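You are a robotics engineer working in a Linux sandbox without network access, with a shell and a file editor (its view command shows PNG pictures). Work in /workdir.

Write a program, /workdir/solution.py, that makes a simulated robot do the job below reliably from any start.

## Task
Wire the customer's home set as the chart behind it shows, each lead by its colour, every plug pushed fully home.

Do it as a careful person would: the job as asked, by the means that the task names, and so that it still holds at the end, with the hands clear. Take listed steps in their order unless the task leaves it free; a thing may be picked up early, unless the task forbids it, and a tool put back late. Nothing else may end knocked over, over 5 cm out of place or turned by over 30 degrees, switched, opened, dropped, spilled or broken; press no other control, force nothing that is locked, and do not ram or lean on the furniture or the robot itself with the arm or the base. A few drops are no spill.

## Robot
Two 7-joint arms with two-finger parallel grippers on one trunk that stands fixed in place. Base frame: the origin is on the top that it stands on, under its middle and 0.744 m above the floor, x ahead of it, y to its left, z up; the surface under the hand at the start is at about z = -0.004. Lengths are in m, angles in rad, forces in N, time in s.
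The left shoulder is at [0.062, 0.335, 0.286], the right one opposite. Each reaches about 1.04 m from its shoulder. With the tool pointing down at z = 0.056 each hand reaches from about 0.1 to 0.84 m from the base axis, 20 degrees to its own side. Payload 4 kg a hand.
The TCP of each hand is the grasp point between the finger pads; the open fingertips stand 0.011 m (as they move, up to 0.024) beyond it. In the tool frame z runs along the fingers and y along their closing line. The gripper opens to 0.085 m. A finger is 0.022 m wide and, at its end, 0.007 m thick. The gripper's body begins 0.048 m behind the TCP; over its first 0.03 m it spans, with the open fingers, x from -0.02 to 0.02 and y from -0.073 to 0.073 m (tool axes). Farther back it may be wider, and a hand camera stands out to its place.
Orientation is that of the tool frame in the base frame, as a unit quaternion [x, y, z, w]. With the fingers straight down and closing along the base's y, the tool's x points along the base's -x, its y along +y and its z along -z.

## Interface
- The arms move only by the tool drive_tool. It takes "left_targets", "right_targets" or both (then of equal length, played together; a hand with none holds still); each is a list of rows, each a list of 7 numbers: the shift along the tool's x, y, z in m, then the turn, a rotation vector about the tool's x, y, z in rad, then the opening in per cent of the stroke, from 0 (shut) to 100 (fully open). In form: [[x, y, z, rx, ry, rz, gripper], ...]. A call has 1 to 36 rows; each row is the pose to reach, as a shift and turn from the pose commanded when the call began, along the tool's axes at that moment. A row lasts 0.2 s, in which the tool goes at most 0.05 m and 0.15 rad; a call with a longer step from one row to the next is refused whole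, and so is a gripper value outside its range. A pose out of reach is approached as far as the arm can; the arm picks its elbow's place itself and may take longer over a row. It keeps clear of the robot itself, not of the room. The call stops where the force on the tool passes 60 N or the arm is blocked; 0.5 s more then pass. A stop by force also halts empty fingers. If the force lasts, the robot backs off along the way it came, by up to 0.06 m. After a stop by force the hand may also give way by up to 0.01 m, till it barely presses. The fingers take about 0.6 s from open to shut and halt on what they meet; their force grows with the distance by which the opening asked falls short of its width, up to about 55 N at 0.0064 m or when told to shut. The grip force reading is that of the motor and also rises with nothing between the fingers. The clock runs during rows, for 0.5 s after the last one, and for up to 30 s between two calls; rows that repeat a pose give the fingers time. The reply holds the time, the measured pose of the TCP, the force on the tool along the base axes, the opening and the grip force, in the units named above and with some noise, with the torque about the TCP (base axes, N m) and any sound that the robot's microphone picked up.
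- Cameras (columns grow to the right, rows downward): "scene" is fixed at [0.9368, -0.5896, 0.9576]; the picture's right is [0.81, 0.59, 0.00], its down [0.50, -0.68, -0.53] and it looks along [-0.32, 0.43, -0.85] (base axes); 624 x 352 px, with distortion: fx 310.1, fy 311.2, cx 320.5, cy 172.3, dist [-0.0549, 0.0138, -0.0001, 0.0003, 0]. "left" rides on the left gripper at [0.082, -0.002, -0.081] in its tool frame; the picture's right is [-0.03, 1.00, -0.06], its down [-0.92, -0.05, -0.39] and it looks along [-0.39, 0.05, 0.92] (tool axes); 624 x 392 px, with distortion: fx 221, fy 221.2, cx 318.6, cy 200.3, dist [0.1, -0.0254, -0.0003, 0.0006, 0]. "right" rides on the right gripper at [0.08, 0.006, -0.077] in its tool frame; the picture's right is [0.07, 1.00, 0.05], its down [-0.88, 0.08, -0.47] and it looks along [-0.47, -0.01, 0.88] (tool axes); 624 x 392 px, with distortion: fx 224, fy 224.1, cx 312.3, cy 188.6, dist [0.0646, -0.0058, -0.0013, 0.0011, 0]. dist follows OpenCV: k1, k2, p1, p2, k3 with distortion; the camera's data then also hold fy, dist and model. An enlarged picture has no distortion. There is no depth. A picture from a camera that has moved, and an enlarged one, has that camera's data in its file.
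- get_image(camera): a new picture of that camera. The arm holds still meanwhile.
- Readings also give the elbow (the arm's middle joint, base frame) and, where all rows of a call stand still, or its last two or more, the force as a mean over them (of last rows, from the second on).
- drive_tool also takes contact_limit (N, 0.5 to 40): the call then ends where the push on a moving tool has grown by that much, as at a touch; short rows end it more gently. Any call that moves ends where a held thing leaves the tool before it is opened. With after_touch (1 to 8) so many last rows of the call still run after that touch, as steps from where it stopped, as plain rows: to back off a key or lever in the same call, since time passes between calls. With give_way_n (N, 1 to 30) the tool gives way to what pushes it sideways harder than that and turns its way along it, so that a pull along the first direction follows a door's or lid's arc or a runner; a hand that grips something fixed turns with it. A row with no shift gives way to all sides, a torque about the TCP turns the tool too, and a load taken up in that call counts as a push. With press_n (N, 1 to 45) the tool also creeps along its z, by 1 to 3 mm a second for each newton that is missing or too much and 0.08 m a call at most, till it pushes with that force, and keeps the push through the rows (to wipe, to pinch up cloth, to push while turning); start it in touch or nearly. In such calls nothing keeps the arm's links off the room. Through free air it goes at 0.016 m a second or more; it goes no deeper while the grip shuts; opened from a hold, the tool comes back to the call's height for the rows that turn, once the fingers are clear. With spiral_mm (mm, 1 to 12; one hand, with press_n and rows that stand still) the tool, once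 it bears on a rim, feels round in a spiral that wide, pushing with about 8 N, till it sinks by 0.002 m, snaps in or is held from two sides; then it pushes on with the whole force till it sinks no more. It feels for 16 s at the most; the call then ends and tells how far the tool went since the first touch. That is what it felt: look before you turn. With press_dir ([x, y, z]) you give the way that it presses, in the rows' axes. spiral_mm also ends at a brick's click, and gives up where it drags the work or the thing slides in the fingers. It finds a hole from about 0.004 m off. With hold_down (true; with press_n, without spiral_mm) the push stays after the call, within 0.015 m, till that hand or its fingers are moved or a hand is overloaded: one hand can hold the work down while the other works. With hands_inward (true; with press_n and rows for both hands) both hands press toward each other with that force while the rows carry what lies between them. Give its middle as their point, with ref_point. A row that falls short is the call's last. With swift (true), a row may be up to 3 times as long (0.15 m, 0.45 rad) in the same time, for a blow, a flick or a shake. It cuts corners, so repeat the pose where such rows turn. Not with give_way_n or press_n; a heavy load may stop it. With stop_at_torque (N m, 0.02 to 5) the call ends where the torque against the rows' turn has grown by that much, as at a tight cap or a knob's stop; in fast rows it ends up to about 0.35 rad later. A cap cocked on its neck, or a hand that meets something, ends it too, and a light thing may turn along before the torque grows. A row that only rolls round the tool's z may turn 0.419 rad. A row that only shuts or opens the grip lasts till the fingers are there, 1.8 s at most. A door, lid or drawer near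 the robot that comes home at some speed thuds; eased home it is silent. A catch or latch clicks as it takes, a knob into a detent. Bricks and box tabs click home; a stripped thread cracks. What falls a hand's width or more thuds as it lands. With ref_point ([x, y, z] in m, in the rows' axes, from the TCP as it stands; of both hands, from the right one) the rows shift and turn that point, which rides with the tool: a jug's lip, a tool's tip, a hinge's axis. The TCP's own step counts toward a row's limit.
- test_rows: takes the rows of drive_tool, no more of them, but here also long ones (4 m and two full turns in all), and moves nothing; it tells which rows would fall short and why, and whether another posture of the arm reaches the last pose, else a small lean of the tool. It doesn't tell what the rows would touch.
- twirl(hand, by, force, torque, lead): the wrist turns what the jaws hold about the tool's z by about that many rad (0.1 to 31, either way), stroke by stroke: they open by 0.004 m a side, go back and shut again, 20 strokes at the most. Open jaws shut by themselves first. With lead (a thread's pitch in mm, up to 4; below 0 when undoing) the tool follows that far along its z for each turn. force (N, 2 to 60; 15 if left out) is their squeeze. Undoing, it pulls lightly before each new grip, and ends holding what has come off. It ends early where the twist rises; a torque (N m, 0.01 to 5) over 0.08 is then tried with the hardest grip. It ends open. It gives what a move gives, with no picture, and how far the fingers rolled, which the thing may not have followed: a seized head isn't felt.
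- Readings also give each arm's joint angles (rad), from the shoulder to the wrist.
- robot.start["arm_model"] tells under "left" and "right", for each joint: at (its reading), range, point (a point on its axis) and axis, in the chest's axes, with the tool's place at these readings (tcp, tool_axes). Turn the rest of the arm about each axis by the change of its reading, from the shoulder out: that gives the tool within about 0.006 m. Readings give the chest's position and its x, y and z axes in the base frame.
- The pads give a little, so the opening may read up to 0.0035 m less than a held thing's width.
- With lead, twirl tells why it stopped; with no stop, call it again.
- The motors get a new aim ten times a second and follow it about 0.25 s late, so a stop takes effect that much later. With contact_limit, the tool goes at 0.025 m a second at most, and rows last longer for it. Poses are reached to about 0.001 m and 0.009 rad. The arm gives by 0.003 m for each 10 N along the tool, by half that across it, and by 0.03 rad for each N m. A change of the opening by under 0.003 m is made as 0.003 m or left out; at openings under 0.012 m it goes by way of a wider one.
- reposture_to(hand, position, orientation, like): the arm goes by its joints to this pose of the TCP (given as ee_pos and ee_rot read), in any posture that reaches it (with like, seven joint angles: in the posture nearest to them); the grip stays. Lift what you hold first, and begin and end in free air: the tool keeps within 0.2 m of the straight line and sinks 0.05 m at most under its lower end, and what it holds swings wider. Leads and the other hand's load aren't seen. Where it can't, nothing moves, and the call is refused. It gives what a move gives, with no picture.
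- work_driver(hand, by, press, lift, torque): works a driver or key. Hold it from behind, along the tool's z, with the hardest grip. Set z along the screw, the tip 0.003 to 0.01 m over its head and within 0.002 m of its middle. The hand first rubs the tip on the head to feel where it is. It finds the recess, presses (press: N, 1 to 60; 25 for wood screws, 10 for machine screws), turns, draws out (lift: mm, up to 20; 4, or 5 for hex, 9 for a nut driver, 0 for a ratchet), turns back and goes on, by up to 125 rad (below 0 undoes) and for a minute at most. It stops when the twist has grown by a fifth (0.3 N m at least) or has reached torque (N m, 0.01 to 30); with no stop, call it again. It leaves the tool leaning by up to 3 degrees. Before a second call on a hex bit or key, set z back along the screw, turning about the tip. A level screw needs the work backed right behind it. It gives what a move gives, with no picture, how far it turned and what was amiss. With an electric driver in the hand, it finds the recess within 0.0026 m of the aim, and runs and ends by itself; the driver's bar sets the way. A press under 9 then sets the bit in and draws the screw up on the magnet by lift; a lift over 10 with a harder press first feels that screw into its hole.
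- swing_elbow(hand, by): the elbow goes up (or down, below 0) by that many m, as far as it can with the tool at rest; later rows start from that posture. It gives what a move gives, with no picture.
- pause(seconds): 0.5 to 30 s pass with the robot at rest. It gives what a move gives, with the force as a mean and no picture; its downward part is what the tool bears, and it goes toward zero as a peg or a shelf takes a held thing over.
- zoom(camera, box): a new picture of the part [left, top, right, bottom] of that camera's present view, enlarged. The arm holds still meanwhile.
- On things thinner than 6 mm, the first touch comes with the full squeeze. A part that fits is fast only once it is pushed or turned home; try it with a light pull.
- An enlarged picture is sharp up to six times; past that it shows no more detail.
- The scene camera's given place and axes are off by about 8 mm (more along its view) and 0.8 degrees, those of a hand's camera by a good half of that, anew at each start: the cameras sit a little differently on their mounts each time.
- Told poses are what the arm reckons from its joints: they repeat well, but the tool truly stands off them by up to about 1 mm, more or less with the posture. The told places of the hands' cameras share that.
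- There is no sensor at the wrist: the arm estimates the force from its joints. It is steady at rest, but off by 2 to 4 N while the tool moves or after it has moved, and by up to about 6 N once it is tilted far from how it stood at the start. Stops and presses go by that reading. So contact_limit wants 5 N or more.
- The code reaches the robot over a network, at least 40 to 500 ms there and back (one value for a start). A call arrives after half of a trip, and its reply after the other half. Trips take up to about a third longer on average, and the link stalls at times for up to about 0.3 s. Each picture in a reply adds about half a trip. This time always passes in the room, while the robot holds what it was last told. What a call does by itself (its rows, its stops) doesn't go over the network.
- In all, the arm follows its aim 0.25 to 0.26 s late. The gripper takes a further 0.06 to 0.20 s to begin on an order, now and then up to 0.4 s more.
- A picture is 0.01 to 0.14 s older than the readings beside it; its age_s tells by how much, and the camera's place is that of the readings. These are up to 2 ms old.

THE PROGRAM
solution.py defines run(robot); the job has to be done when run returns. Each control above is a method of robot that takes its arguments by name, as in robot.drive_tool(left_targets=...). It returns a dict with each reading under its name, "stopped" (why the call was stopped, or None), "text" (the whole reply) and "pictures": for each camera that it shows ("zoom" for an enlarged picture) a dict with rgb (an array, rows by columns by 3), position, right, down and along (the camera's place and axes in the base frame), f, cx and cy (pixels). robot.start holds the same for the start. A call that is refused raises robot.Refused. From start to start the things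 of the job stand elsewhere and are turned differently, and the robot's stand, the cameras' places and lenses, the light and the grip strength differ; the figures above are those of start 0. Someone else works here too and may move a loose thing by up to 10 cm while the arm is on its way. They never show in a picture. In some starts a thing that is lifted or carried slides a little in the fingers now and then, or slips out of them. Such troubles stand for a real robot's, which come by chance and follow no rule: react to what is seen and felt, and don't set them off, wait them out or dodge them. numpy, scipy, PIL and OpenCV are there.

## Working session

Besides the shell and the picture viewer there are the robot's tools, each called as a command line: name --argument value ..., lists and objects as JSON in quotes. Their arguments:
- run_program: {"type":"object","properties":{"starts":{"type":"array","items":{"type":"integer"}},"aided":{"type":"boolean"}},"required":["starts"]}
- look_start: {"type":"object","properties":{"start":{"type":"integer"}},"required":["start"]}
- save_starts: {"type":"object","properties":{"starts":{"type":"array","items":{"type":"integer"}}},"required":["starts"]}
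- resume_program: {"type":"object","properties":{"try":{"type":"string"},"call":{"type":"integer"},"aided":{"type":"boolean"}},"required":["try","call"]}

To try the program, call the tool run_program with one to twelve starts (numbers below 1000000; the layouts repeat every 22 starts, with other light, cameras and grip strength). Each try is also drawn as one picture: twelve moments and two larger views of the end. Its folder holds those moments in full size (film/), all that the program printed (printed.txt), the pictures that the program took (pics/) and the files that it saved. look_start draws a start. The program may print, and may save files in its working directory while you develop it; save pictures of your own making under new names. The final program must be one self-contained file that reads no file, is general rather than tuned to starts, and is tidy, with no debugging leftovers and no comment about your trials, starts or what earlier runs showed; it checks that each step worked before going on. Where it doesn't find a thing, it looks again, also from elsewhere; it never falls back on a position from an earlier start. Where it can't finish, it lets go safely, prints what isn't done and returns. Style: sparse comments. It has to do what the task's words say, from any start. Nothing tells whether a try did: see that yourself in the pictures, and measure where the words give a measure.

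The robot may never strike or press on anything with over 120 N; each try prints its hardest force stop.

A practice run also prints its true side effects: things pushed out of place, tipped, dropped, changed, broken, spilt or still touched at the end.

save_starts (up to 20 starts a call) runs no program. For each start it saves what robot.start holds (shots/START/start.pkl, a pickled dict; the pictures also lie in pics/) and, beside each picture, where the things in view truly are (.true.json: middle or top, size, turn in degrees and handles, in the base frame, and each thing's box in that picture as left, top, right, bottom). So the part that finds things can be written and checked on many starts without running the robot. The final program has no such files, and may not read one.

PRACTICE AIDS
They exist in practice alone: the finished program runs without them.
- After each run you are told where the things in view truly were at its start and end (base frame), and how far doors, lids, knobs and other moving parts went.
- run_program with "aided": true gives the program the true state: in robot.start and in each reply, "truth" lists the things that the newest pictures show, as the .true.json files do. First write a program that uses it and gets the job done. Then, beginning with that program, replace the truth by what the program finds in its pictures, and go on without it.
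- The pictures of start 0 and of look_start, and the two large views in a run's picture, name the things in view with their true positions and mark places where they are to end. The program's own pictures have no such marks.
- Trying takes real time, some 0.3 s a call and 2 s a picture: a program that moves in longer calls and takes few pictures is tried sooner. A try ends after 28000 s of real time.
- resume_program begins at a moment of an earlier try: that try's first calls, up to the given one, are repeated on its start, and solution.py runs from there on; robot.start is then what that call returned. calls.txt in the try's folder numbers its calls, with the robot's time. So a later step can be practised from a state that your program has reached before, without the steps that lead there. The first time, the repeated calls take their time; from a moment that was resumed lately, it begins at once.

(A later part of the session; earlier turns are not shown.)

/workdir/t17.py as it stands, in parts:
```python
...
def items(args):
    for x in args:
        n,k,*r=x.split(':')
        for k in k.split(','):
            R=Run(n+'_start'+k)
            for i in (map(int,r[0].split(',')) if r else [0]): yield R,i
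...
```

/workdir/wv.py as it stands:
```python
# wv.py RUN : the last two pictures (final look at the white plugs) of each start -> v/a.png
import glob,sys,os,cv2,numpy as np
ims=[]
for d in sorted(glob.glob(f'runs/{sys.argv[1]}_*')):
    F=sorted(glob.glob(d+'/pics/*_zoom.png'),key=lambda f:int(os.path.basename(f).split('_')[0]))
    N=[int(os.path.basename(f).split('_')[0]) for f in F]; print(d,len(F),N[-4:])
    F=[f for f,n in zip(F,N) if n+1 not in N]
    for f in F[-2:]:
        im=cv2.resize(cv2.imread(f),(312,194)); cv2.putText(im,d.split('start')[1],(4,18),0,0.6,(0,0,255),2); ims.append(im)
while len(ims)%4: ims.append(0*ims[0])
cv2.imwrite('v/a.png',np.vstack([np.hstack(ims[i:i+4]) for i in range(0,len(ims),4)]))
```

View /workdir/v/a.png

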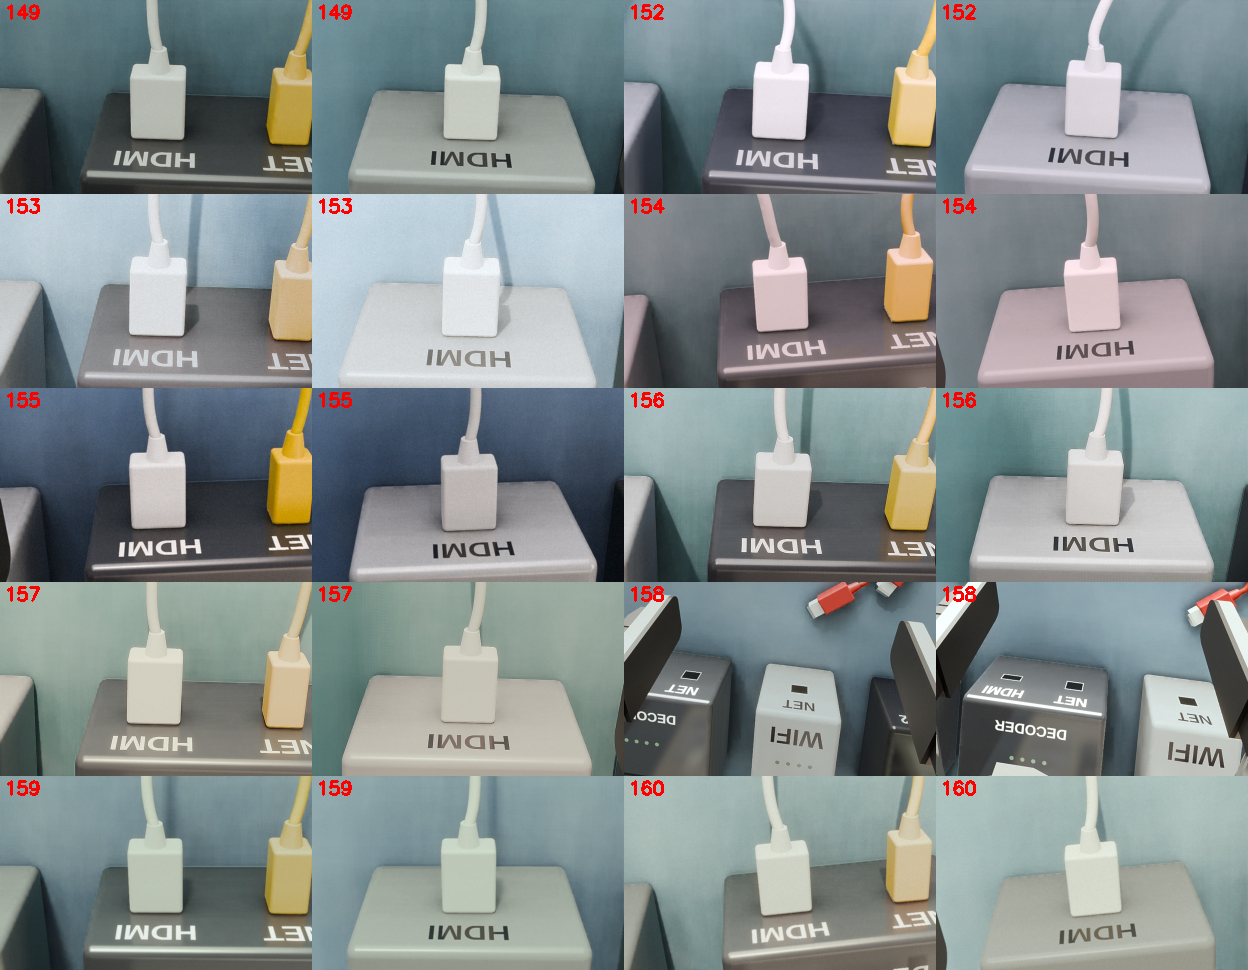

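View /workdir/runs/034_start160/film.png

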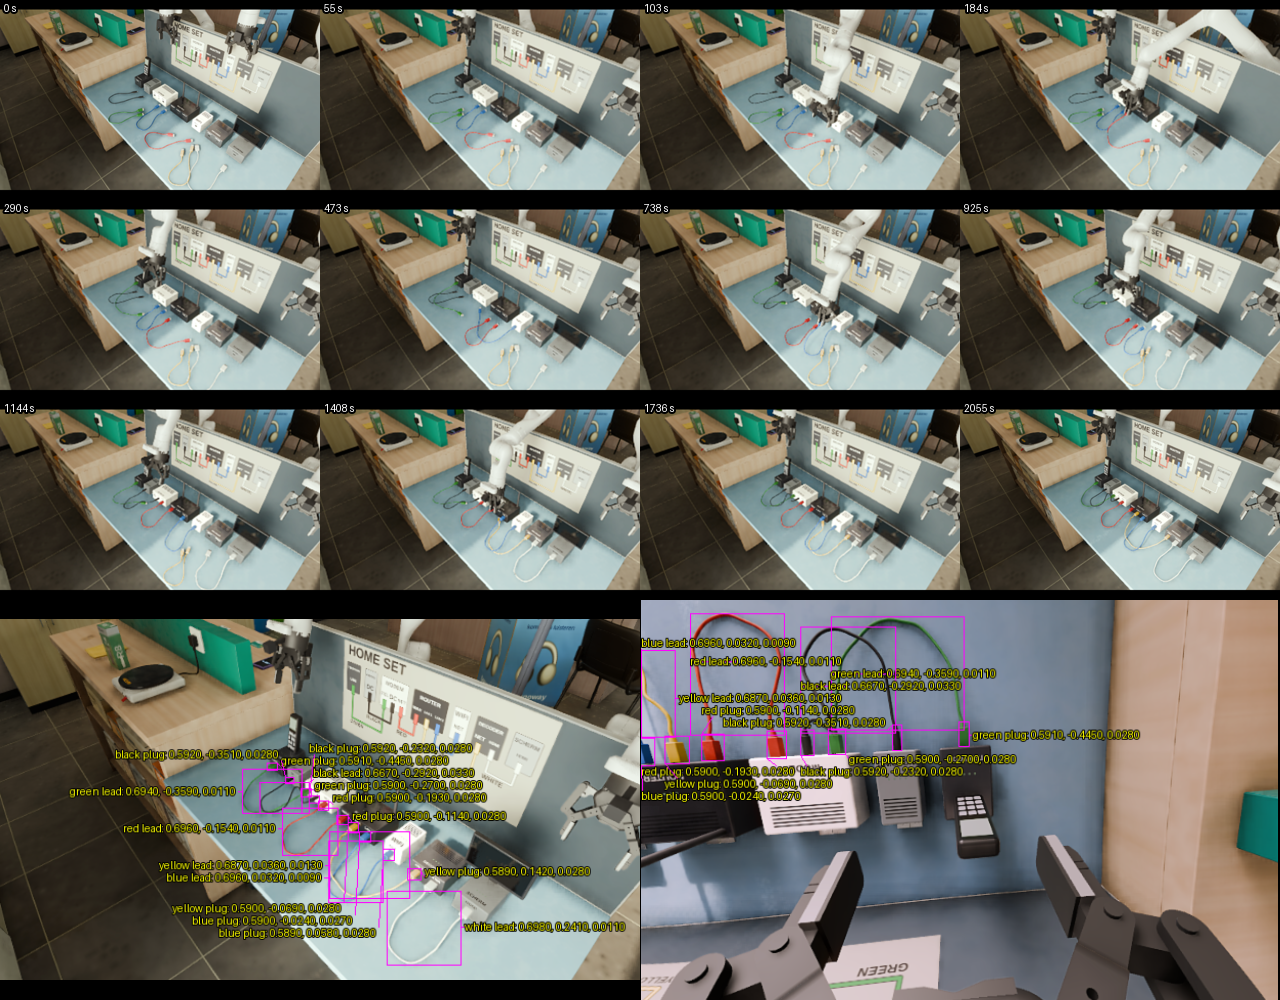

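run_program --starts '[161,162,163,164,165,166,167,168,169,170]'

```text
start 161: the program ran to its end; ended at 2016 s after 1008 calls; force stops 0; side effects: none; picture: runs/036_start161/film.png
truly, at the start (base frame, m): green lead middle [0.807, -0.253, 0.002]; green plug middle [0.703, -0.333, 0.005], turned 116.0 degrees; green plug middle [0.697, -0.209, 0.005], turned 87.0 degrees; black lead middle [0.738, -0.483, 0.002]; black plug middle [0.673, -0.367, 0.005], turned 21.0 degrees; black plug middle [0.766, -0.384, 0.005], turned 12.0 degrees; red lead middle [0.74, 0.032, 0.002]; red plug middle [0.621, -0.009, 0.005], turned 91.0 degrees; red plug middle [0.641, 0.068, 0.005], turned 97.0 degrees; yellow lead middle [0.79, 0.136, 0.002]; yellow plug middle [0.677, 0.176, 0.005], turned 64.0 degrees; yellow plug middle [0.711, 0.195, 0.005], turned 74.0 degrees; blue lead middle [0.758, -0.153, 0.002]; blue plug middle [0.646, -0.165, 0.005], turned 67.0 degrees; blue plug middle [0.662, -0.087, 0.005], turned 54.0 degrees; white lead middle [0.737, 0.445, 0.002]
truly, at the end (base frame, m): green lead middle [0.677, -0.333, 0.014]; green plug middle [0.564, -0.411, 0.031], turned 84.0 degrees; green plug middle [0.582, -0.239, 0.032], turned 84.0 degrees; black lead middle [0.689, -0.273, 0.015]; black plug middle [0.575, -0.318, 0.032], turned 84.0 degrees; black plug middle [0.588, -0.199, 0.032], turned 84.0 degrees; red lead middle [0.702, -0.134, 0.015]; red plug middle [0.591, -0.159, 0.032], turned 84.0 degrees; red plug middle [0.599, -0.083, 0.032], turned 84.0 degrees; yellow lead middle [0.715, 0.057, 0.014]; yellow plug middle [0.604, -0.037, 0.032], turned 84.0 degrees; yellow plug middle [0.627, 0.172, 0.032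], turned 83.0 degrees; blue lead middle [0.722, 0.05, 0.015]; blue plug middle [0.609, 0.008, 0.032], turned 84.0 degrees; blue plug middle [0.618, 0.09, 0.032], turned 84.0 degrees; white lead middle [0.746, 0.253, 0.015]

start 162: the program ran to its end; ended at 1974 s after 976 calls; force stops 0; side effects: none; picture: runs/036_start162/film.png
truly, at the start (base frame, m): green lead middle [0.789, -0.405, -0.002]; green plug middle [0.666, -0.424, 0.002], turned 88.0 degrees; green plug middle [0.698, -0.357, 0.002], turned 64.0 degrees; black lead middle [0.807, -0.491, -0.002]; black plug middle [0.728, -0.514, 0.001], turned 70.0 degrees; black plug middle [0.673, -0.468, 0.001], turned 88.0 degrees; red lead middle [0.738, -0.081, -0.002]; red plug middle [0.63, -0.108, 0.002], turned 83.0 degrees; red plug middle [0.628, -0.028, 0.002], turned 68.0 degrees; yellow lead middle [0.795, 0.059, -0.001]; yellow plug middle [0.713, -0.019, 0.002], turned 120.0 degrees; yellow plug middle [0.685, 0.03, 0.002], turned 120.0 degrees; blue lead middle [0.756, -0.191, -0.002]; blue plug middle [0.655, -0.236, 0.002], turned 87.0 degrees; blue plug middle [0.638, -0.154, 0.002], turned 91.0 degrees; white lead middle [0.763, 0.124, -0.001]
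truly, at the end (base frame, m): green lead middle [0.73, -0.448, 0.013]; green plug middle [0.628, -0.542, 0.029], turned 92.0 degrees; green plug middle [0.623, -0.369, 0.029], turned 91.0 degrees; black lead middle [0.734, -0.383, 0.011]; black plug middle [0.627, -0.448, 0.029], turned 92.0 degrees; black plug middle [0.624, -0.328, 0.029], turned 91.0 degrees; red lead middle [0.729, -0.244, 0.011]; red plug middle [0.621, -0.287, 0.029], turned 92.0 degrees; red plug middle [0.62, -0.213, 0.029], turned 91.0 degrees; yellow lead middle [0.718, -0.057, 0.014]; yellow plug middle [0.619, -0.165, 0.029], turned 93.0 degrees; yellow plug middle [0.613, 0.044, 0.029], turned 91.0 degrees; blue lead middle [0.725, -0.078, 0.01]; blue plug middle [0.617, -0.119, 0.028], turned 91.0 degrees; blue plug middle [0.616, -0.038, 0.028], turned 91.0 degrees; white lead middle [0.722, 0.148, 0.011]

start 163: the program ran to its end; ended at 2036 s after 913 calls; force stops 0; side effects: none; picture: runs/036_start163/film.png
truly, at the start (base frame, m): green lead middle [0.79, -0.257, -0.003]; green plug middle [0.707, -0.302, -0.001], turned 104.0 degrees; green plug middle [0.663, -0.27, -0.001], turned 131.0 degrees; black lead middle [0.856, -0.412, -0.005]; black plug middle [0.76, -0.466, -0.002], turned 104.0 degrees; black plug middle [0.736, -0.379, -0.002], turned 96.0 degrees; red lead middle [0.843, -0.102, -0.005]; red plug middle [0.726, -0.088, -0.001], turned 62.0 degrees; red plug middle [0.769, -0.005, -0.001], turned 64.0 degrees; yellow lead middle [0.794, 0.158, -0.005]; yellow plug middle [0.756, 0.05, -0.001], turned 166.0 degrees; yellow plug middle [0.672, 0.13, -0.001], turned 123.0 degrees; blue lead middle [0.817, -0.23, -0.005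]; blue plug middle [0.709, -0.199, 0.0], turned 38.0 degrees; blue plug middle [0.734, -0.167, -0.001], turned 79.0 degrees; white lead middle [0.855, 0.282, -0.005]
truly, at the end (base frame, m): green lead middle [0.724, -0.408, 0.011]; green plug middle [0.62, -0.474, 0.026], turned 88.0 degrees; green plug middle [0.625, -0.302, 0.026], turned 88.0 degrees; black lead middle [0.734, -0.328, 0.01]; black plug middle [0.624, -0.381, 0.026], turned 88.0 degrees; black plug middle [0.628, -0.261, 0.026], turned 88.0 degrees; red lead middle [0.737, -0.188, 0.008]; red plug middle [0.627, -0.22, 0.026], turned 88.0 degrees; red plug middle [0.63, -0.145, 0.026], turned 88.0 degrees; yellow lead middle [0.734, 0.004, 0.012]; yellow plug middle [0.631, -0.098, 0.026], turned 89.0 degrees; yellow plug middle [0.637, 0.111, 0.026], turned 87.0 degrees; blue lead middle [0.743, -0.011, 0.008]; blue plug middle [0.633, -0.052, 0.026], turned 87.0 degrees; blue plug middle [0.635, 0.029, 0.026], turned 88.0 degrees; white lead middle [0.751, 0.204, 0.009]

start 164: the program ran to its end; ended at 1822 s after 874 calls; force stops 0; side effects: none; picture: runs/036_start164/film.png
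truly, at the start (base frame, m): green lead middle [0.77, -0.192, -0.001]; green plug middle [0.683, -0.23, 0.003], turned 74.0 degrees; green plug middle [0.653, -0.213, 0.003], turned 115.0 degrees; black lead middle [0.873, -0.38, -0.003]; black plug middle [0.79, -0.367, 0.003], turned 71.0 degrees; black plug middle [0.75, -0.345, 0.003], turned 87.0 degrees; red lead middle [0.775, 0.11, 0.001]; red plug middle [0.667, 0.095, 0.003], turned 88.0 degrees; red plug middle [0.666, 0.115, 0.004], turned 98.0 degrees; yellow lead middle [0.75, 0.168, 0.003]; yellow plug middle [0.648, 0.157, 0.003], turned 88.0 degrees; yellow plug middle [0.648, 0.242, 0.003], turned 59.0 degrees; blue lead middle [0.746, 0.01, -0.001]; blue plug middle [0.705, -0.086, 0.003], turned 146.0 degrees; blue plug middle [0.628, -0.042, 0.003], turned 122.0 degrees; white lead middle [0.732, 0.427, -0.001]
truly, at the end (base frame, m): green lead middle [0.698, -0.305, 0.014]; green plug middle [0.59, -0.393, 0.03], turned 89.0 degrees; green plug middle [0.595, -0.221, 0.03], turned 88.0 degrees; black lead middle [0.703, -0.247, 0.012]; black plug middle [0.594, -0.299, 0.03], turned 89.0 degrees; black plug middle [0.598, -0.179, 0.03], turned 88.0 degrees; red lead middle [0.707, -0.106, 0.014]; red plug middle [0.597, -0.138, 0.03], turned 89.0 degrees; red plug middle [0.6, -0.064, 0.031], turned 88.0 degrees; yellow lead middle [0.704, 0.083, 0.015]; yellow plug middle [0.601, -0.017, 0.03], turned 88.0 degrees; yellow plug middle [0.607, 0.193, 0.03], turned 88.0 degrees; blue lead middle [0.711, 0.062, 0.012]; blue plug middle [0.602, 0.03, 0.03], turned 88.0 degrees; blue plug middle [0.605, 0.111, 0.03], turned 88.0 degrees; white lead middle [0.721, 0.287, 0.013]

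start 165: the program ran to its end; ended at 1668 s after 826 calls; force stops 0; side effects: none; picture: runs/036_start165/film.png
truly, at the start (base frame, m): green lead middle [0.756, -0.45, -0.004]; green plug middle [0.637, -0.486, 0.0], turned 94.0 degrees; green plug middle [0.658, -0.381, 0.0], turned 68.0 degrees; black lead middle [0.715, -0.529, -0.004]; black plug middle [0.645, -0.574, -0.001], turned 87.0 degrees; black plug middle [0.576, -0.474, -0.001], turned 64.0 degrees; red lead middle [0.775, -0.146, -0.004]; red plug middle [0.681, -0.151, 0.0], turned 76.0 degrees; red plug middle [0.654, -0.115, 0.0], turned 95.0 degrees; yellow lead middle [0.878, -0.035, -0.004]; yellow plug middle [0.743, -0.042, 0.0], turned 90.0 degrees; yellow plug middle [0.799, -0.001, 0.0], turned 97.0 degrees; blue lead middle [0.719, -0.24, -0.003]; blue plug middle [0.624, -0.302, 0.0], turned 136.0 degrees; blue plug middle [0.644, -0.303, 0.0], turned 146.0 degrees; white lead middle [0.825, 0.225, -0.004]
truly, at the end (base frame, m): green lead middle [0.662, -0.49, 0.009]; green plug middle [0.542, -0.559, 0.026], turned 79.0 degrees; green plug middle [0.574, -0.388, 0.026], turned 79.0 degrees; black lead middle [0.677, -0.435, 0.009]; black plug middle [0.561, -0.467, 0.026], turned 79.0 degrees; black plug middle [0.584, -0.349, 0.026], turned 79.0 degrees; red lead middle [0.701, -0.302, 0.01]; red plug middle [0.59, -0.309, 0.026], turned 79.0 degrees; red plug middle [0.604, -0.235, 0.026], turned 79.0 degrees; yellow lead middle [0.731, -0.106, 0.012]; yellow plug middle [0.612, -0.189, 0.026], turned 80.0 degrees; yellow plug middle [0.652, 0.018, 0.026], turned 79.0 degrees; blue lead middle [0.735, -0.117, 0.011]; blue plug middle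 [0.636, -0.064, 0.026], turned -102.0 degrees; blue plug middle [0.621, -0.144, 0.026], turned -100.0 degrees; white lead middle [0.775, 0.087, 0.009]

start 166: the program ran to its end; ended at 2082 s after 842 calls; force stops 0; side effects: none; picture: runs/036_start166/film.png
truly, at the start (base frame, m): green lead middle [0.79, -0.54, -0.003]; green plug middle [0.687, -0.474, 0.001], turned 50.0 degrees; green plug middle [0.733, -0.452, 0.001], turned 45.0 degrees; black lead middle [0.65, -0.742, -0.003]; black plug middle [0.538, -0.742, 0.0], turned 61.0 degrees; black plug middle [0.577, -0.627, 0.0], turned 43.0 degrees; red lead middle [0.807, -0.241, -0.003]; red plug middle [0.698, -0.299, 0.001], turned 103.0 degrees; red plug middle [0.706, -0.242, 0.001], turned 116.0 degrees; yellow lead middle [0.858, -0.131, -0.003]; yellow plug middle [0.791, -0.123, 0.001], turned 53.0 degrees; yellow plug middle [0.739, -0.044, 0.001], turned 61.0 degrees; blue lead middle [0.724, -0.405, -0.003]; blue plug middle [0.609, -0.434, 0.001], turned 65.0 degrees; blue plug middle [0.632, -0.383, 0.001], turned 65.0 degrees; white lead middle [0.857, -0.021, -0.003]
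truly, at the end (base frame, m): green lead middle [0.665, -0.583, 0.01]; green plug middle [0.545, -0.648, 0.027], turned 79.0 degrees; green plug middle [0.578, -0.478, 0.028], turned 79.0 degrees; black lead middle [0.682, -0.519, 0.011]; black plug middle [0.564, -0.556, 0.027], turned 79.0 degrees; black plug middle [0.587, -0.439, 0.027], turned 79.0 degrees; red lead middle [0.707, -0.383, 0.01]; red plug middle [0.593, -0.398, 0.027], turned 79.0 degrees; red plug middle [0.607, -0.325, 0.027], turned 80.0 degrees; yellow lead middle [0.734, -0.199, 0.012]; yellow plug middle [0.616, -0.279, 0.028], turned 79.0 degrees; yellow plug middle [0.656, -0.072, 0.027], turned 79.0 degrees; blue lead middle [0.737, -0.176, 0.01]; blue plug middle [0.625, -0.233, 0.027], turned 79.0 degrees; blue plug middle [0.64, -0.154, 0.027], turned 79.0 degrees; white lead middle [0.784, 0.007, 0.01]

start 167: the program ran to its end; ended at 4666 s after 1920 calls; force stops 0; side effects: none; picture: runs/036_start167/film.png
truly, at the start (base frame, m): green lead middle [0.817, -0.48, 0.004]; green plug middle [0.718, -0.53, 0.006], turned 106.0 degrees; green plug middle [0.703, -0.478, 0.007], turned 96.0 degrees; black lead middle [0.682, -0.66, 0.002]; black plug middle [0.538, -0.667, 0.006], turned 85.0 degrees; black plug middle [0.642, -0.551, 0.006], turned 47.0 degrees; red lead middle [0.758, -0.222, 0.003]; red plug middle [0.656, -0.272, 0.006], turned 102.0 degrees; red plug middle [0.645, -0.218, 0.006], turned 100.0 degrees; yellow lead middle [0.792, -0.164, 0.003]; yellow plug middle [0.686, -0.157, 0.007], turned 70.0 degrees; yellow plug middle [0.689, -0.108, 0.006], turned 74.0 degrees; blue lead middle [0.772, -0.425, 0.006]; blue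 plug middle [0.694, -0.374, 0.006], turned 33.0 degrees; blue plug middle [0.696, -0.338, 0.006], turned 49.0 degrees; white lead middle [0.818, -0.045, 0.002]
truly, at the end (base frame, m): green lead middle [0.649, -0.594, 0.016]; green plug middle [0.526, -0.657, 0.033], turned 77.0 degrees; green plug middle [0.567, -0.488, 0.033], turned 76.0 degrees; black lead middle [0.666, -0.54, 0.016]; black plug middle [0.55, -0.566, 0.033], turned 77.0 degrees; black plug middle [0.578, -0.449, 0.033], turned 76.0 degrees; red lead middle [0.7, -0.4, 0.016]; red plug middle [0.586, -0.409, 0.033], turned 77.0 degrees; red plug middle [0.603, -0.336, 0.033], turned 77.0 degrees; yellow lead middle [0.736, -0.213, 0.014]; yellow plug middle [0.614, -0.291, 0.033], turned 77.0 degrees; yellow plug middle [0.663, -0.086, 0.033], turned 76.0 degrees; blue lead middle [0.738, -0.228, 0.018]; blue plug middle [0.625, -0.246, 0.033], turned 76.0 degrees; blue plug middle [0.644, -0.167, 0.033], turned 76.0 degrees; white lead middle [0.786, -0.027, 0.019]
A step did not work and is planned anew: the fingers closed to 0.0115 m.
A step did not work and is planned anew: the right arm was stopped: stopped in row 3 (right hand): the force on the tool changed by as much as was asked; the commanded pose now lies on the row's line, as far along as the tool got.
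A step did not work and is planned anew: the right arm was stopped: stopped in row 4 (right hand): the force on the tool changed by as much as was asked; the commanded pose now lies on the row's line, as far along as the tool got.
A step did not work and is planned anew: the fingers cannot get at it.

start 168: the program ran to its end; ended at 1805 s after 952 calls; force stops 0; side effects: none; picture: runs/036_start168/film.png
truly, at the start (base frame, m): green lead middle [0.776, -0.153, -0.003]; green plug middle [0.712, -0.239, 0.0], turned 126.0 degrees; green plug middle [0.655, -0.176, 0.0], turned 102.0 degrees; black lead middle [0.854, -0.427, -0.003]; black plug middle [0.762, -0.411, 0.0], turned 73.0 degrees; black plug middle [0.74, -0.392, 0.0], turned 77.0 degrees; red lead middle [0.782, 0.021, -0.003]; red plug middle [0.646, -0.004, 0.0], turned 86.0 degrees; red plug middle [0.706, 0.076, 0.0], turned 104.0 degrees; yellow lead middle [0.754, 0.117, -0.001]; yellow plug middle [0.638, 0.139, 0.0], turned 74.0 degrees; yellow plug middle [0.666, 0.166, 0.0], turned 74.0 degrees; blue lead middle [0.735, -0.016, -0.001]; blue plug middle [0.706, -0.133, 0.0], turned 167.0 degrees; blue plug middle [0.674, -0.094, 0.001], turned 163.0 degrees; white lead middle [0.789, 0.42, -0.003]
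truly, at the end (base frame, m): green lead middle [0.757, -0.32, 0.01]; green plug middle [0.66, -0.414, 0.026], turned 95.0 degrees; green plug middle [0.647, -0.24, 0.026], turned 93.0 degrees; black lead middle [0.757, -0.25, 0.009]; black plug middle [0.654, -0.32, 0.026], turned 94.0 degrees; black plug middle [0.646, -0.201, 0.026], turned 94.0 degrees; red lead middle [0.746, -0.126, 0.009]; red plug middle [0.641, -0.161, 0.026], turned 94.0 degrees; red plug middle [0.635, -0.084, 0.026], turned 94.0 degrees; yellow lead middle [0.724, 0.074, 0.013]; yellow plug middle [0.632, -0.039, 0.026], turned 95.0 degrees; yellow plug middle [0.616, 0.172, 0.026], turned 94.0 degrees; blue lead middle [0.733, 0.045, 0.009]; blue plug middle [0.629, 0.006, 0.026], turned 94.0 degrees; blue plug middle [0.623, 0.089, 0.026], turned 94.0 degrees; white lead middle [0.717, 0.286, 0.014]
A step did not work and is planned anew: the fingers closed to 0.0204 m.
A step did not work and is planned anew: the fingers met something.

start 169: the program ran to its end; ended at 3929 s after 1638 calls; force stops 0; side effects: none; picture: runs/036_start169/film.png
truly, at the start (base frame, m): green lead middle [0.773, -0.524, -0.006]; green plug middle [0.664, -0.461, -0.004], turned 52.0 degrees; green plug middle [0.726, -0.433, -0.003], turned 48.0 degrees; black lead middle [0.707, -0.598, -0.005]; black plug middle [0.587, -0.655, -0.004], turned 110.0 degrees; black plug middle [0.615, -0.568, -0.004], turned 110.0 degrees; red lead middle [0.775, -0.302, -0.008]; red plug middle [0.681, -0.222, -0.004], turned 18.0 degrees; red plug middle [0.802, -0.175, -0.004], turned 6.0 degrees; yellow lead middle [0.853, -0.116, -0.006]; yellow plug middle [0.743, -0.072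, -0.004], turned 56.0 degrees; yellow plug middle [0.784, -0.036, -0.004], turned 58.0 degrees; blue lead middle [0.742, -0.411, -0.008]; blue plug middle [0.63, -0.397, -0.004], turned 69.0 degrees; blue plug middle [0.65, -0.345, -0.004], turned 69.0 degrees; white lead middle [0.88, -0.033, -0.007]
truly, at the end (base frame, m): green lead middle [0.68, -0.542, 0.006]; green plug middle [0.563, -0.624, 0.023], turned 81.0 degrees; green plug middle [0.591, -0.453, 0.023], turned 80.0 degrees; black lead middle [0.684, -0.515, 0.005]; black plug middle [0.579, -0.532, 0.023], turned 80.0 degrees; black plug middle [0.599, -0.413, 0.023], turned 80.0 degrees; red lead middle [0.718, -0.346, 0.006]; red plug middle [0.604, -0.372, 0.023], turned 81.0 degrees; red plug middle [0.616, -0.299, 0.023], turned 81.0 degrees; yellow lead middle [0.703, -0.125, 0.027]; yellow plug middle [0.624, -0.252, 0.023], turned 83.0 degrees; yellow plug middle [0.658, -0.045, 0.023], turned -99.0 degrees; blue lead middle [0.744, -0.19, 0.006]; blue plug middle [0.631, -0.207, 0.023], turned 81.0 degrees; blue plug middle [0.644, -0.127, 0.023], turned 81.0 degrees; white lead middle [0.773, 0.013, 0.006]
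A step did not work and is planned anew: the fingers met something.
A step did not work and is planned anew: the fingers closed to 0.0000 m.
A step did not work and is planned anew: the fingers closed to 0.0000 m.
A step did not work and is planned anew: the right arm was stopped: stopped in row 3 (right hand): the force on the tool changed by as much as was asked; the commanded pose now lies on the row's line, as far along as the tool got.
A step did not work and is planned anew: the fingers closed to 0.0000 m.

start 170: the program ran to its end; ended at 1421 s after 741 calls; force stops 0; side effects: none; picture: runs/036_start170/film.png
truly, at the start (base frame, m): green lead middle [0.855, -0.337, -0.004]; green plug middle [0.726, -0.284, 0.0], turned 81.0 degrees; green plug middle [0.805, -0.287, 0.0], turned 62.0 degrees; black lead middle [0.796, -0.426, -0.004]; black plug middle [0.698, -0.501, 0.0], turned 117.0 degrees; black plug middle [0.683, -0.412, 0.0], turned 107.0 degrees; red lead middle [0.815, -0.019, -0.004]; red plug middle [0.685, -0.092, 0.0], turned 89.0 degrees; red plug middle [0.741, 0.014, 0.0], turned 97.0 degrees; yellow lead middle [0.864, 0.162, -0.004]; yellow plug middle [0.796, 0.101, 0.0], turned 102.0 degrees; yellow plug middle [0.726, 0.173, 0.0], turned 86.0 degrees; blue lead middle [0.814, -0.086, -0.002]; blue plug middle [0.78, -0.151, 0.0], turned 107.0 degrees; blue plug middle [0.709, -0.173, 0.0], turned 139.0 degrees; white lead middle [0.764, 0.249, -0.004]
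truly, at the end (base frame, m): green lead middle [0.748, -0.383, 0.014]; green plug middle [0.667, -0.292, 0.027], turned 94.0 degrees; green plug middle [0.68, -0.464, 0.027], turned 95.0 degrees; black lead middle [0.778, -0.304, 0.01]; black plug middle [0.674, -0.37, 0.027], turned 94.0 degrees; black plug middle [0.665, -0.251, 0.027], turned 94.0 degrees; red lead middle [0.758, -0.142, 0.009]; red plug middle [0.66, -0.21, 0.027], turned 94.0 degrees; red plug middle [0.654, -0.137, 0.027], turned 94.0 degrees; yellow lead middle [0.743, 0.022, 0.013]; yellow plug middle [0.651, -0.089, 0.027], turned 95.0 degrees; yellow plug middle [0.634, 0.12, 0.027], turned 94.0 degrees; blue lead middle [0.75, 0.017, 0.009]; blue plug middle [0.647, -0.042, 0.027], turned 95.0 degrees; blue plug middle [0.641, 0.038, 0.027], turned 95.0 degrees; white lead middle [0.735, 0.236, 0.009]
```

```bash
cd /workdir; md5sum solution.py runs/036_start161/solution.py; cp solution.py v/solution_036.py; cat > t88.py <<'E'
import numpy as np
# green green black black red red yellow yellow blue blue, true end x y in mm
E={161:"564 -411 582 -239 575 -318 588 -199 591 -159 599 -83 604 -37 627 172 609 8 618 90",
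162:"628 -542 623 -369 627 -448 624 -328 621 -287 620 -213 619 -165 613 44 617 -119 616 -38",
163:"620 -474 625 -302 624 -381 628 -261 627 -220 630 -145 631 -98 637 111 633 -52 635 29",
164:"590 -393 595 -221 594 -299 598 -179 597 -138 600 -64 601 -17 607 193 602 30 605 111",
165:"542 -559 574 -388 561 -467 584 -349 590 -309 604 -235 612 -189 652 18 636 -64 621 -144",
166:"545 -648 578 -478 564 -556 587 -439 593 -398 607 -325 616 -279 656 -72 625 -233 640 -154",
167:"526 -657 567 -488 550 -566 578 -449 586 -409 603 -336 614 -291 663 -86 625 -246 644 -167",
168:"660 -414 647 -240 654 -320 646 -201 641 -161 635 -84 632 -39 616 172 629 6 623 89",
169:"563 -624 591 -453 579 -532 599 -413 604 -372 616 -299 624 -252 658 -45 631 -207 644 -127",
170:"667 -292 680 -464 674 -370 665 -251 660 -210 654 -137 651 -89 634 120 647 -42 641 38"}
C=np.array(list('ggkkrryybb'))
for s,t in E.items():
    P=np.array(t.split(),float).reshape(-1,2); m=C!='k'; p=np.polyfit(P[m,1],P[m,0],1); o=np.argsort(P[:,1])
    print(s,''.join(C[o]),np.round((P[:,0]-np.polyval(p,P[:,1]))[o],1),np.round(np.linalg.norm(P[o]-P[o[0]],axis=1)))
E
python t88.py; python wv.py 036 >/dev/null
```

```text
6da6af27b21e995877ed5723290e9118  solution.py
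6da6af27b21e995877ed5723290e9118  runs/036_start161/solution.py
161 gkgkrrybby [ 0.3  1.3 -0.3  1.4  0.  -0.2 -0.2 -0.   0.1  0.2] [  0.  94. 173. 213. 253. 330. 376. 421. 504. 586.]
162 gkgkrrybby [ 0.3  1.6 -0.5  1.5 -0.5  0.3  0.5 -0.4  0.6 -0.4] [  0.  94. 173. 214. 255. 329. 377. 423. 504. 586.]
163 gkgkrrybby [ 0.1  1.3 -0.   1.7 -0.5  0.3 -0.1  0.5  0.1 -0.3] [  0.  93. 172. 213. 254. 329. 376. 422. 503. 585.]
164 gkgkrrybby [ 0.1  1.3  0.   1.8 -0.4  0.4  0.  -0.3  0.3 -0.1] [  0.  94. 172. 214. 255. 329. 376. 423. 504. 586.]
165 gkgkrrybby [ 0.1  1.6 -0.5  2.1  0.5  0.4 -0.4  0.  -0.2  0.2] [  0.  94. 174. 214. 255. 330. 377. 422. 504. 587.]
166 gkgkrrybby [-0.   1.3  0.3  1.8 -0.1 -0.2 -0.   0.1 -0.1  0.1] [  0.  94. 173. 213. 255. 329. 376. 423. 503. 587.]
167 gkgkrrybby [-0.2  1.9  0.2  1.9  0.3 -0.3 -0.1  0.1  0.2 -0.3] [  0.  94. 174. 214. 255. 330. 376. 423. 504. 587.]
168 gkgkrrybby [ 0.1  1.1  0.   1.9 -0.1 -0.4 -0.   0.3  0.5 -0.3] [  0.  94. 174. 213. 254. 331. 376. 421. 504. 588.]
169 gkgkrrybby [ 0.1  1.   0.1  1.5 -0.2 -0.1  0.2 -0.2 -0.3  0.3] [  0.  93. 173. 214. 255. 329. 377. 423. 504. 587.]
170 gkgkrrybby [-0.1  1.3  0.4  1.6 -0.2 -0.4  0.3  0.   0.3 -0.3] [  0.  94. 172. 214. 255. 328. 376. 423. 504. 586.]
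```

View /workdir/v/a.png

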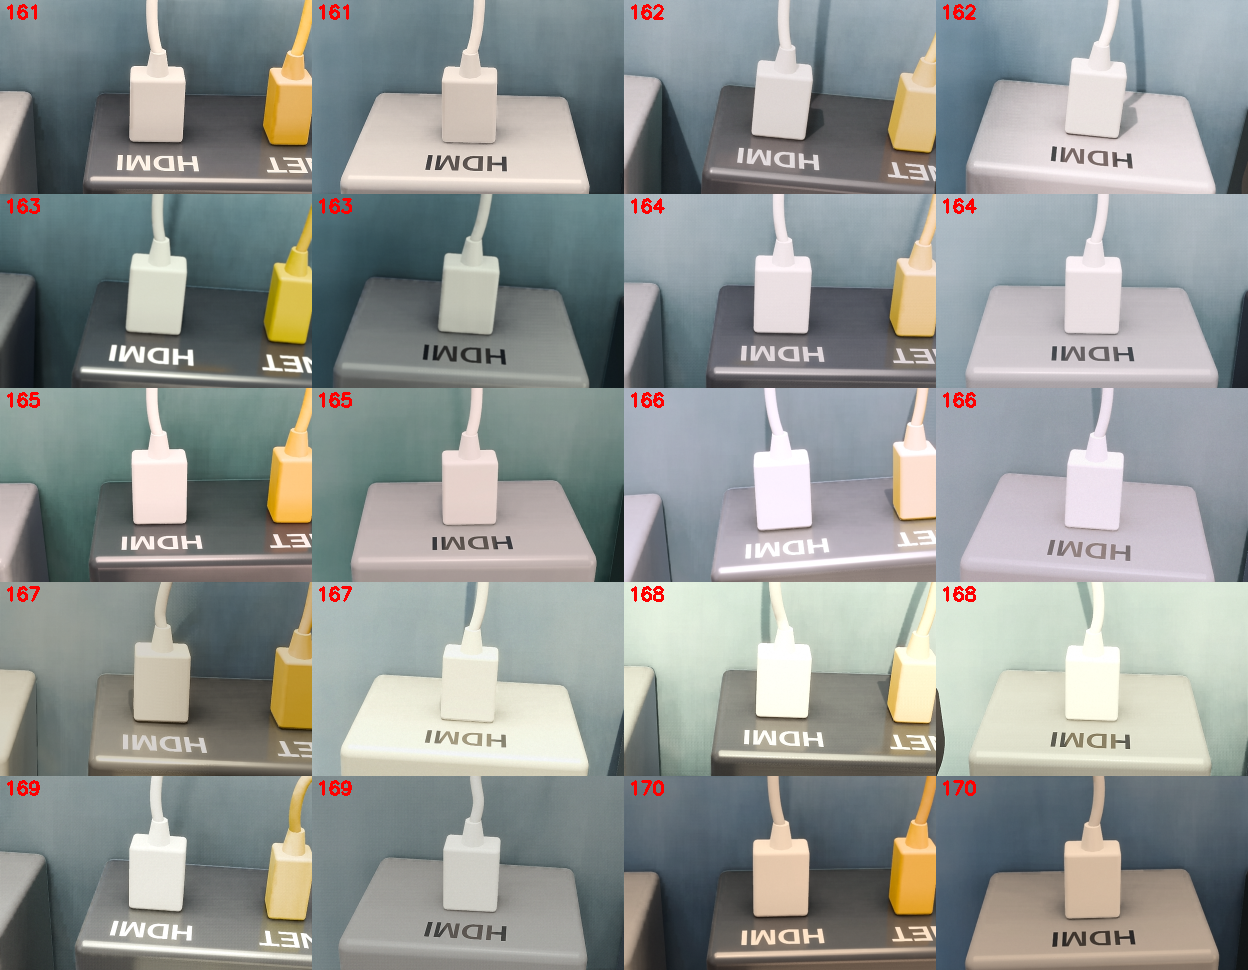

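View /workdir/runs/036_start167/film.png

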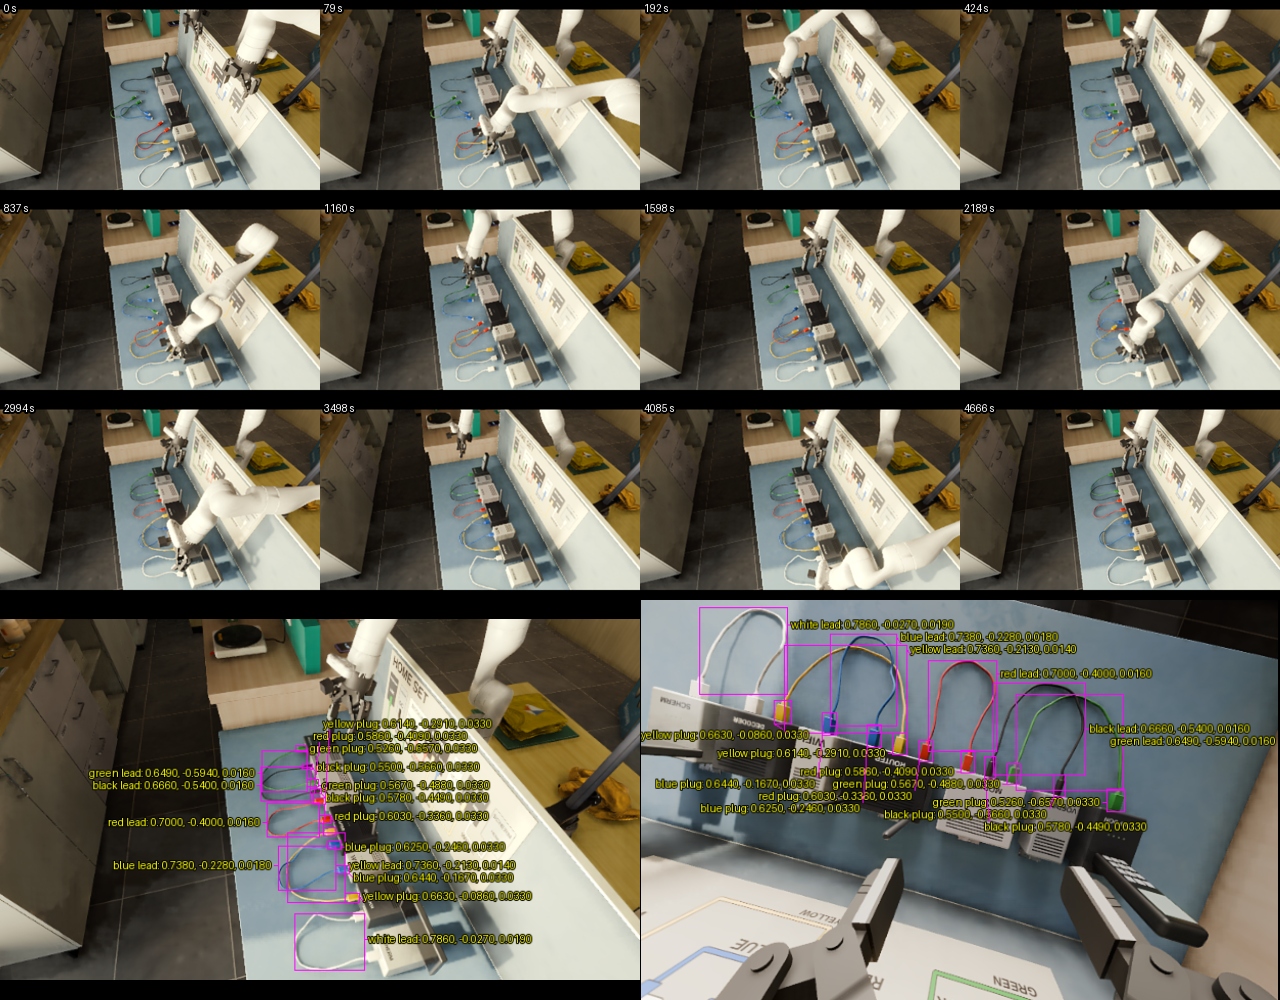

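View /workdir/runs/036_start169/film.png

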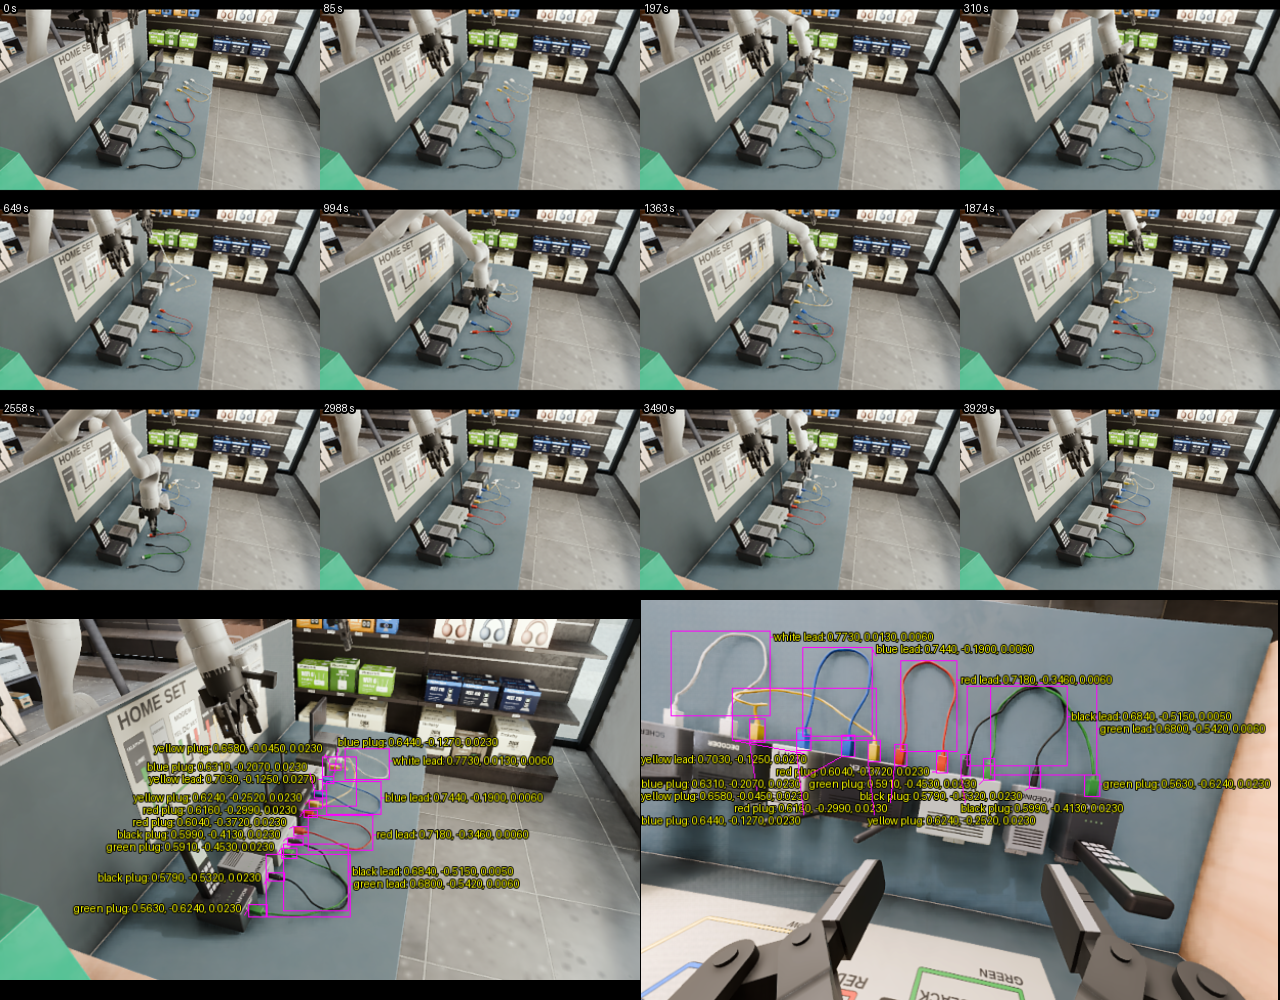

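```bash
cd /workdir && md5sum solution.py v/solution_036.py && wc -l solution.py && python -m py_compile solution.py && echo compiled; grep -nE "truth|open\(|pickle|imwrite|np\.load|np\.save|\.true|start [0-9]+|trial|debug" solution.py | head -20; grep -n "^import\|^from" solution.py; grep -c "#" solution.py; grep -n "print(" solution.py
```

```text
6da6af27b21e995877ed5723290e9118  solution.py
6da6af27b21e995877ed5723290e9118  v/solution_036.py
2168 solution.py
compiled
203:        trials = np.mgrid[-across:across + 1, -across:across + 1, -along:along + 1]
204:        trials = shift + step * trials.reshape(3, -1).T @ tool.T
205:        seen = view.sample(trials[:, None] + points.reshape(-1, 3), slope)
208:        shift = trials[np.argmax(np.sqrt(strength + 0.01).sum(1))]
519:            trials = self.heading + step * np.arange(-count, count + 1)
521:                         for heading in trials]
522:            self.heading = trials[0] + step * peak(sharpness)
582:    trials = np.mgrid[0.55:1.05:0.004, -0.1:0.1:0.002].reshape(2, -1, 1)
584:    columns = ((0.6 + trials[1] + trials[0] * (places[square] - middle)) / pixel).astype(int)
586:    row, trial = np.unravel_index(worth.argmax(), worth.shape)
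587:    table = match[row, columns[trial]]
1760:        trials = [hands_on(plugs, askew, tilt, askew) for tilt in (0, 0.13, 0.26)]
1763:            trials.append(hands_on(plugs, headings, tilt, headings + (outward - headings).clip(-0.25, 0.25)))
1764:        slack = np.array([arm.slack(trial) for trial in trials])
1765:        direct = ((slack[:3] > 0) & [self.bench.clears(trial, 0.026) for trial in trials[:3]]).any(0)
2045:        def trial(rise):
2054:        if not any(map(trial, (0, 0.0012, -0.0012, 0.0024, -0.0024))):
2056:            if min(gaps.values()) > outside or not trial(min(gaps, key=gaps.get)):
2:import collections
3:import contextlib
4:import functools
5:import itertools
6:from dataclasses import dataclass, replace
8:import cv2
9:import numpy as np
10:from scipy import ndimage
11:from scipy.optimize import least_squares
12:from scipy.sparse.csgraph import dijkstra
13:from scipy.spatial.transform import Rotation
28
2152:                print(f"A step did not work and is planned anew: {trouble}.")
2160:        print(f"The set is not wired: {trouble}.")
2168:                print(f"Not done: the {socket.colour} plug is not home in socket {number}.")
```

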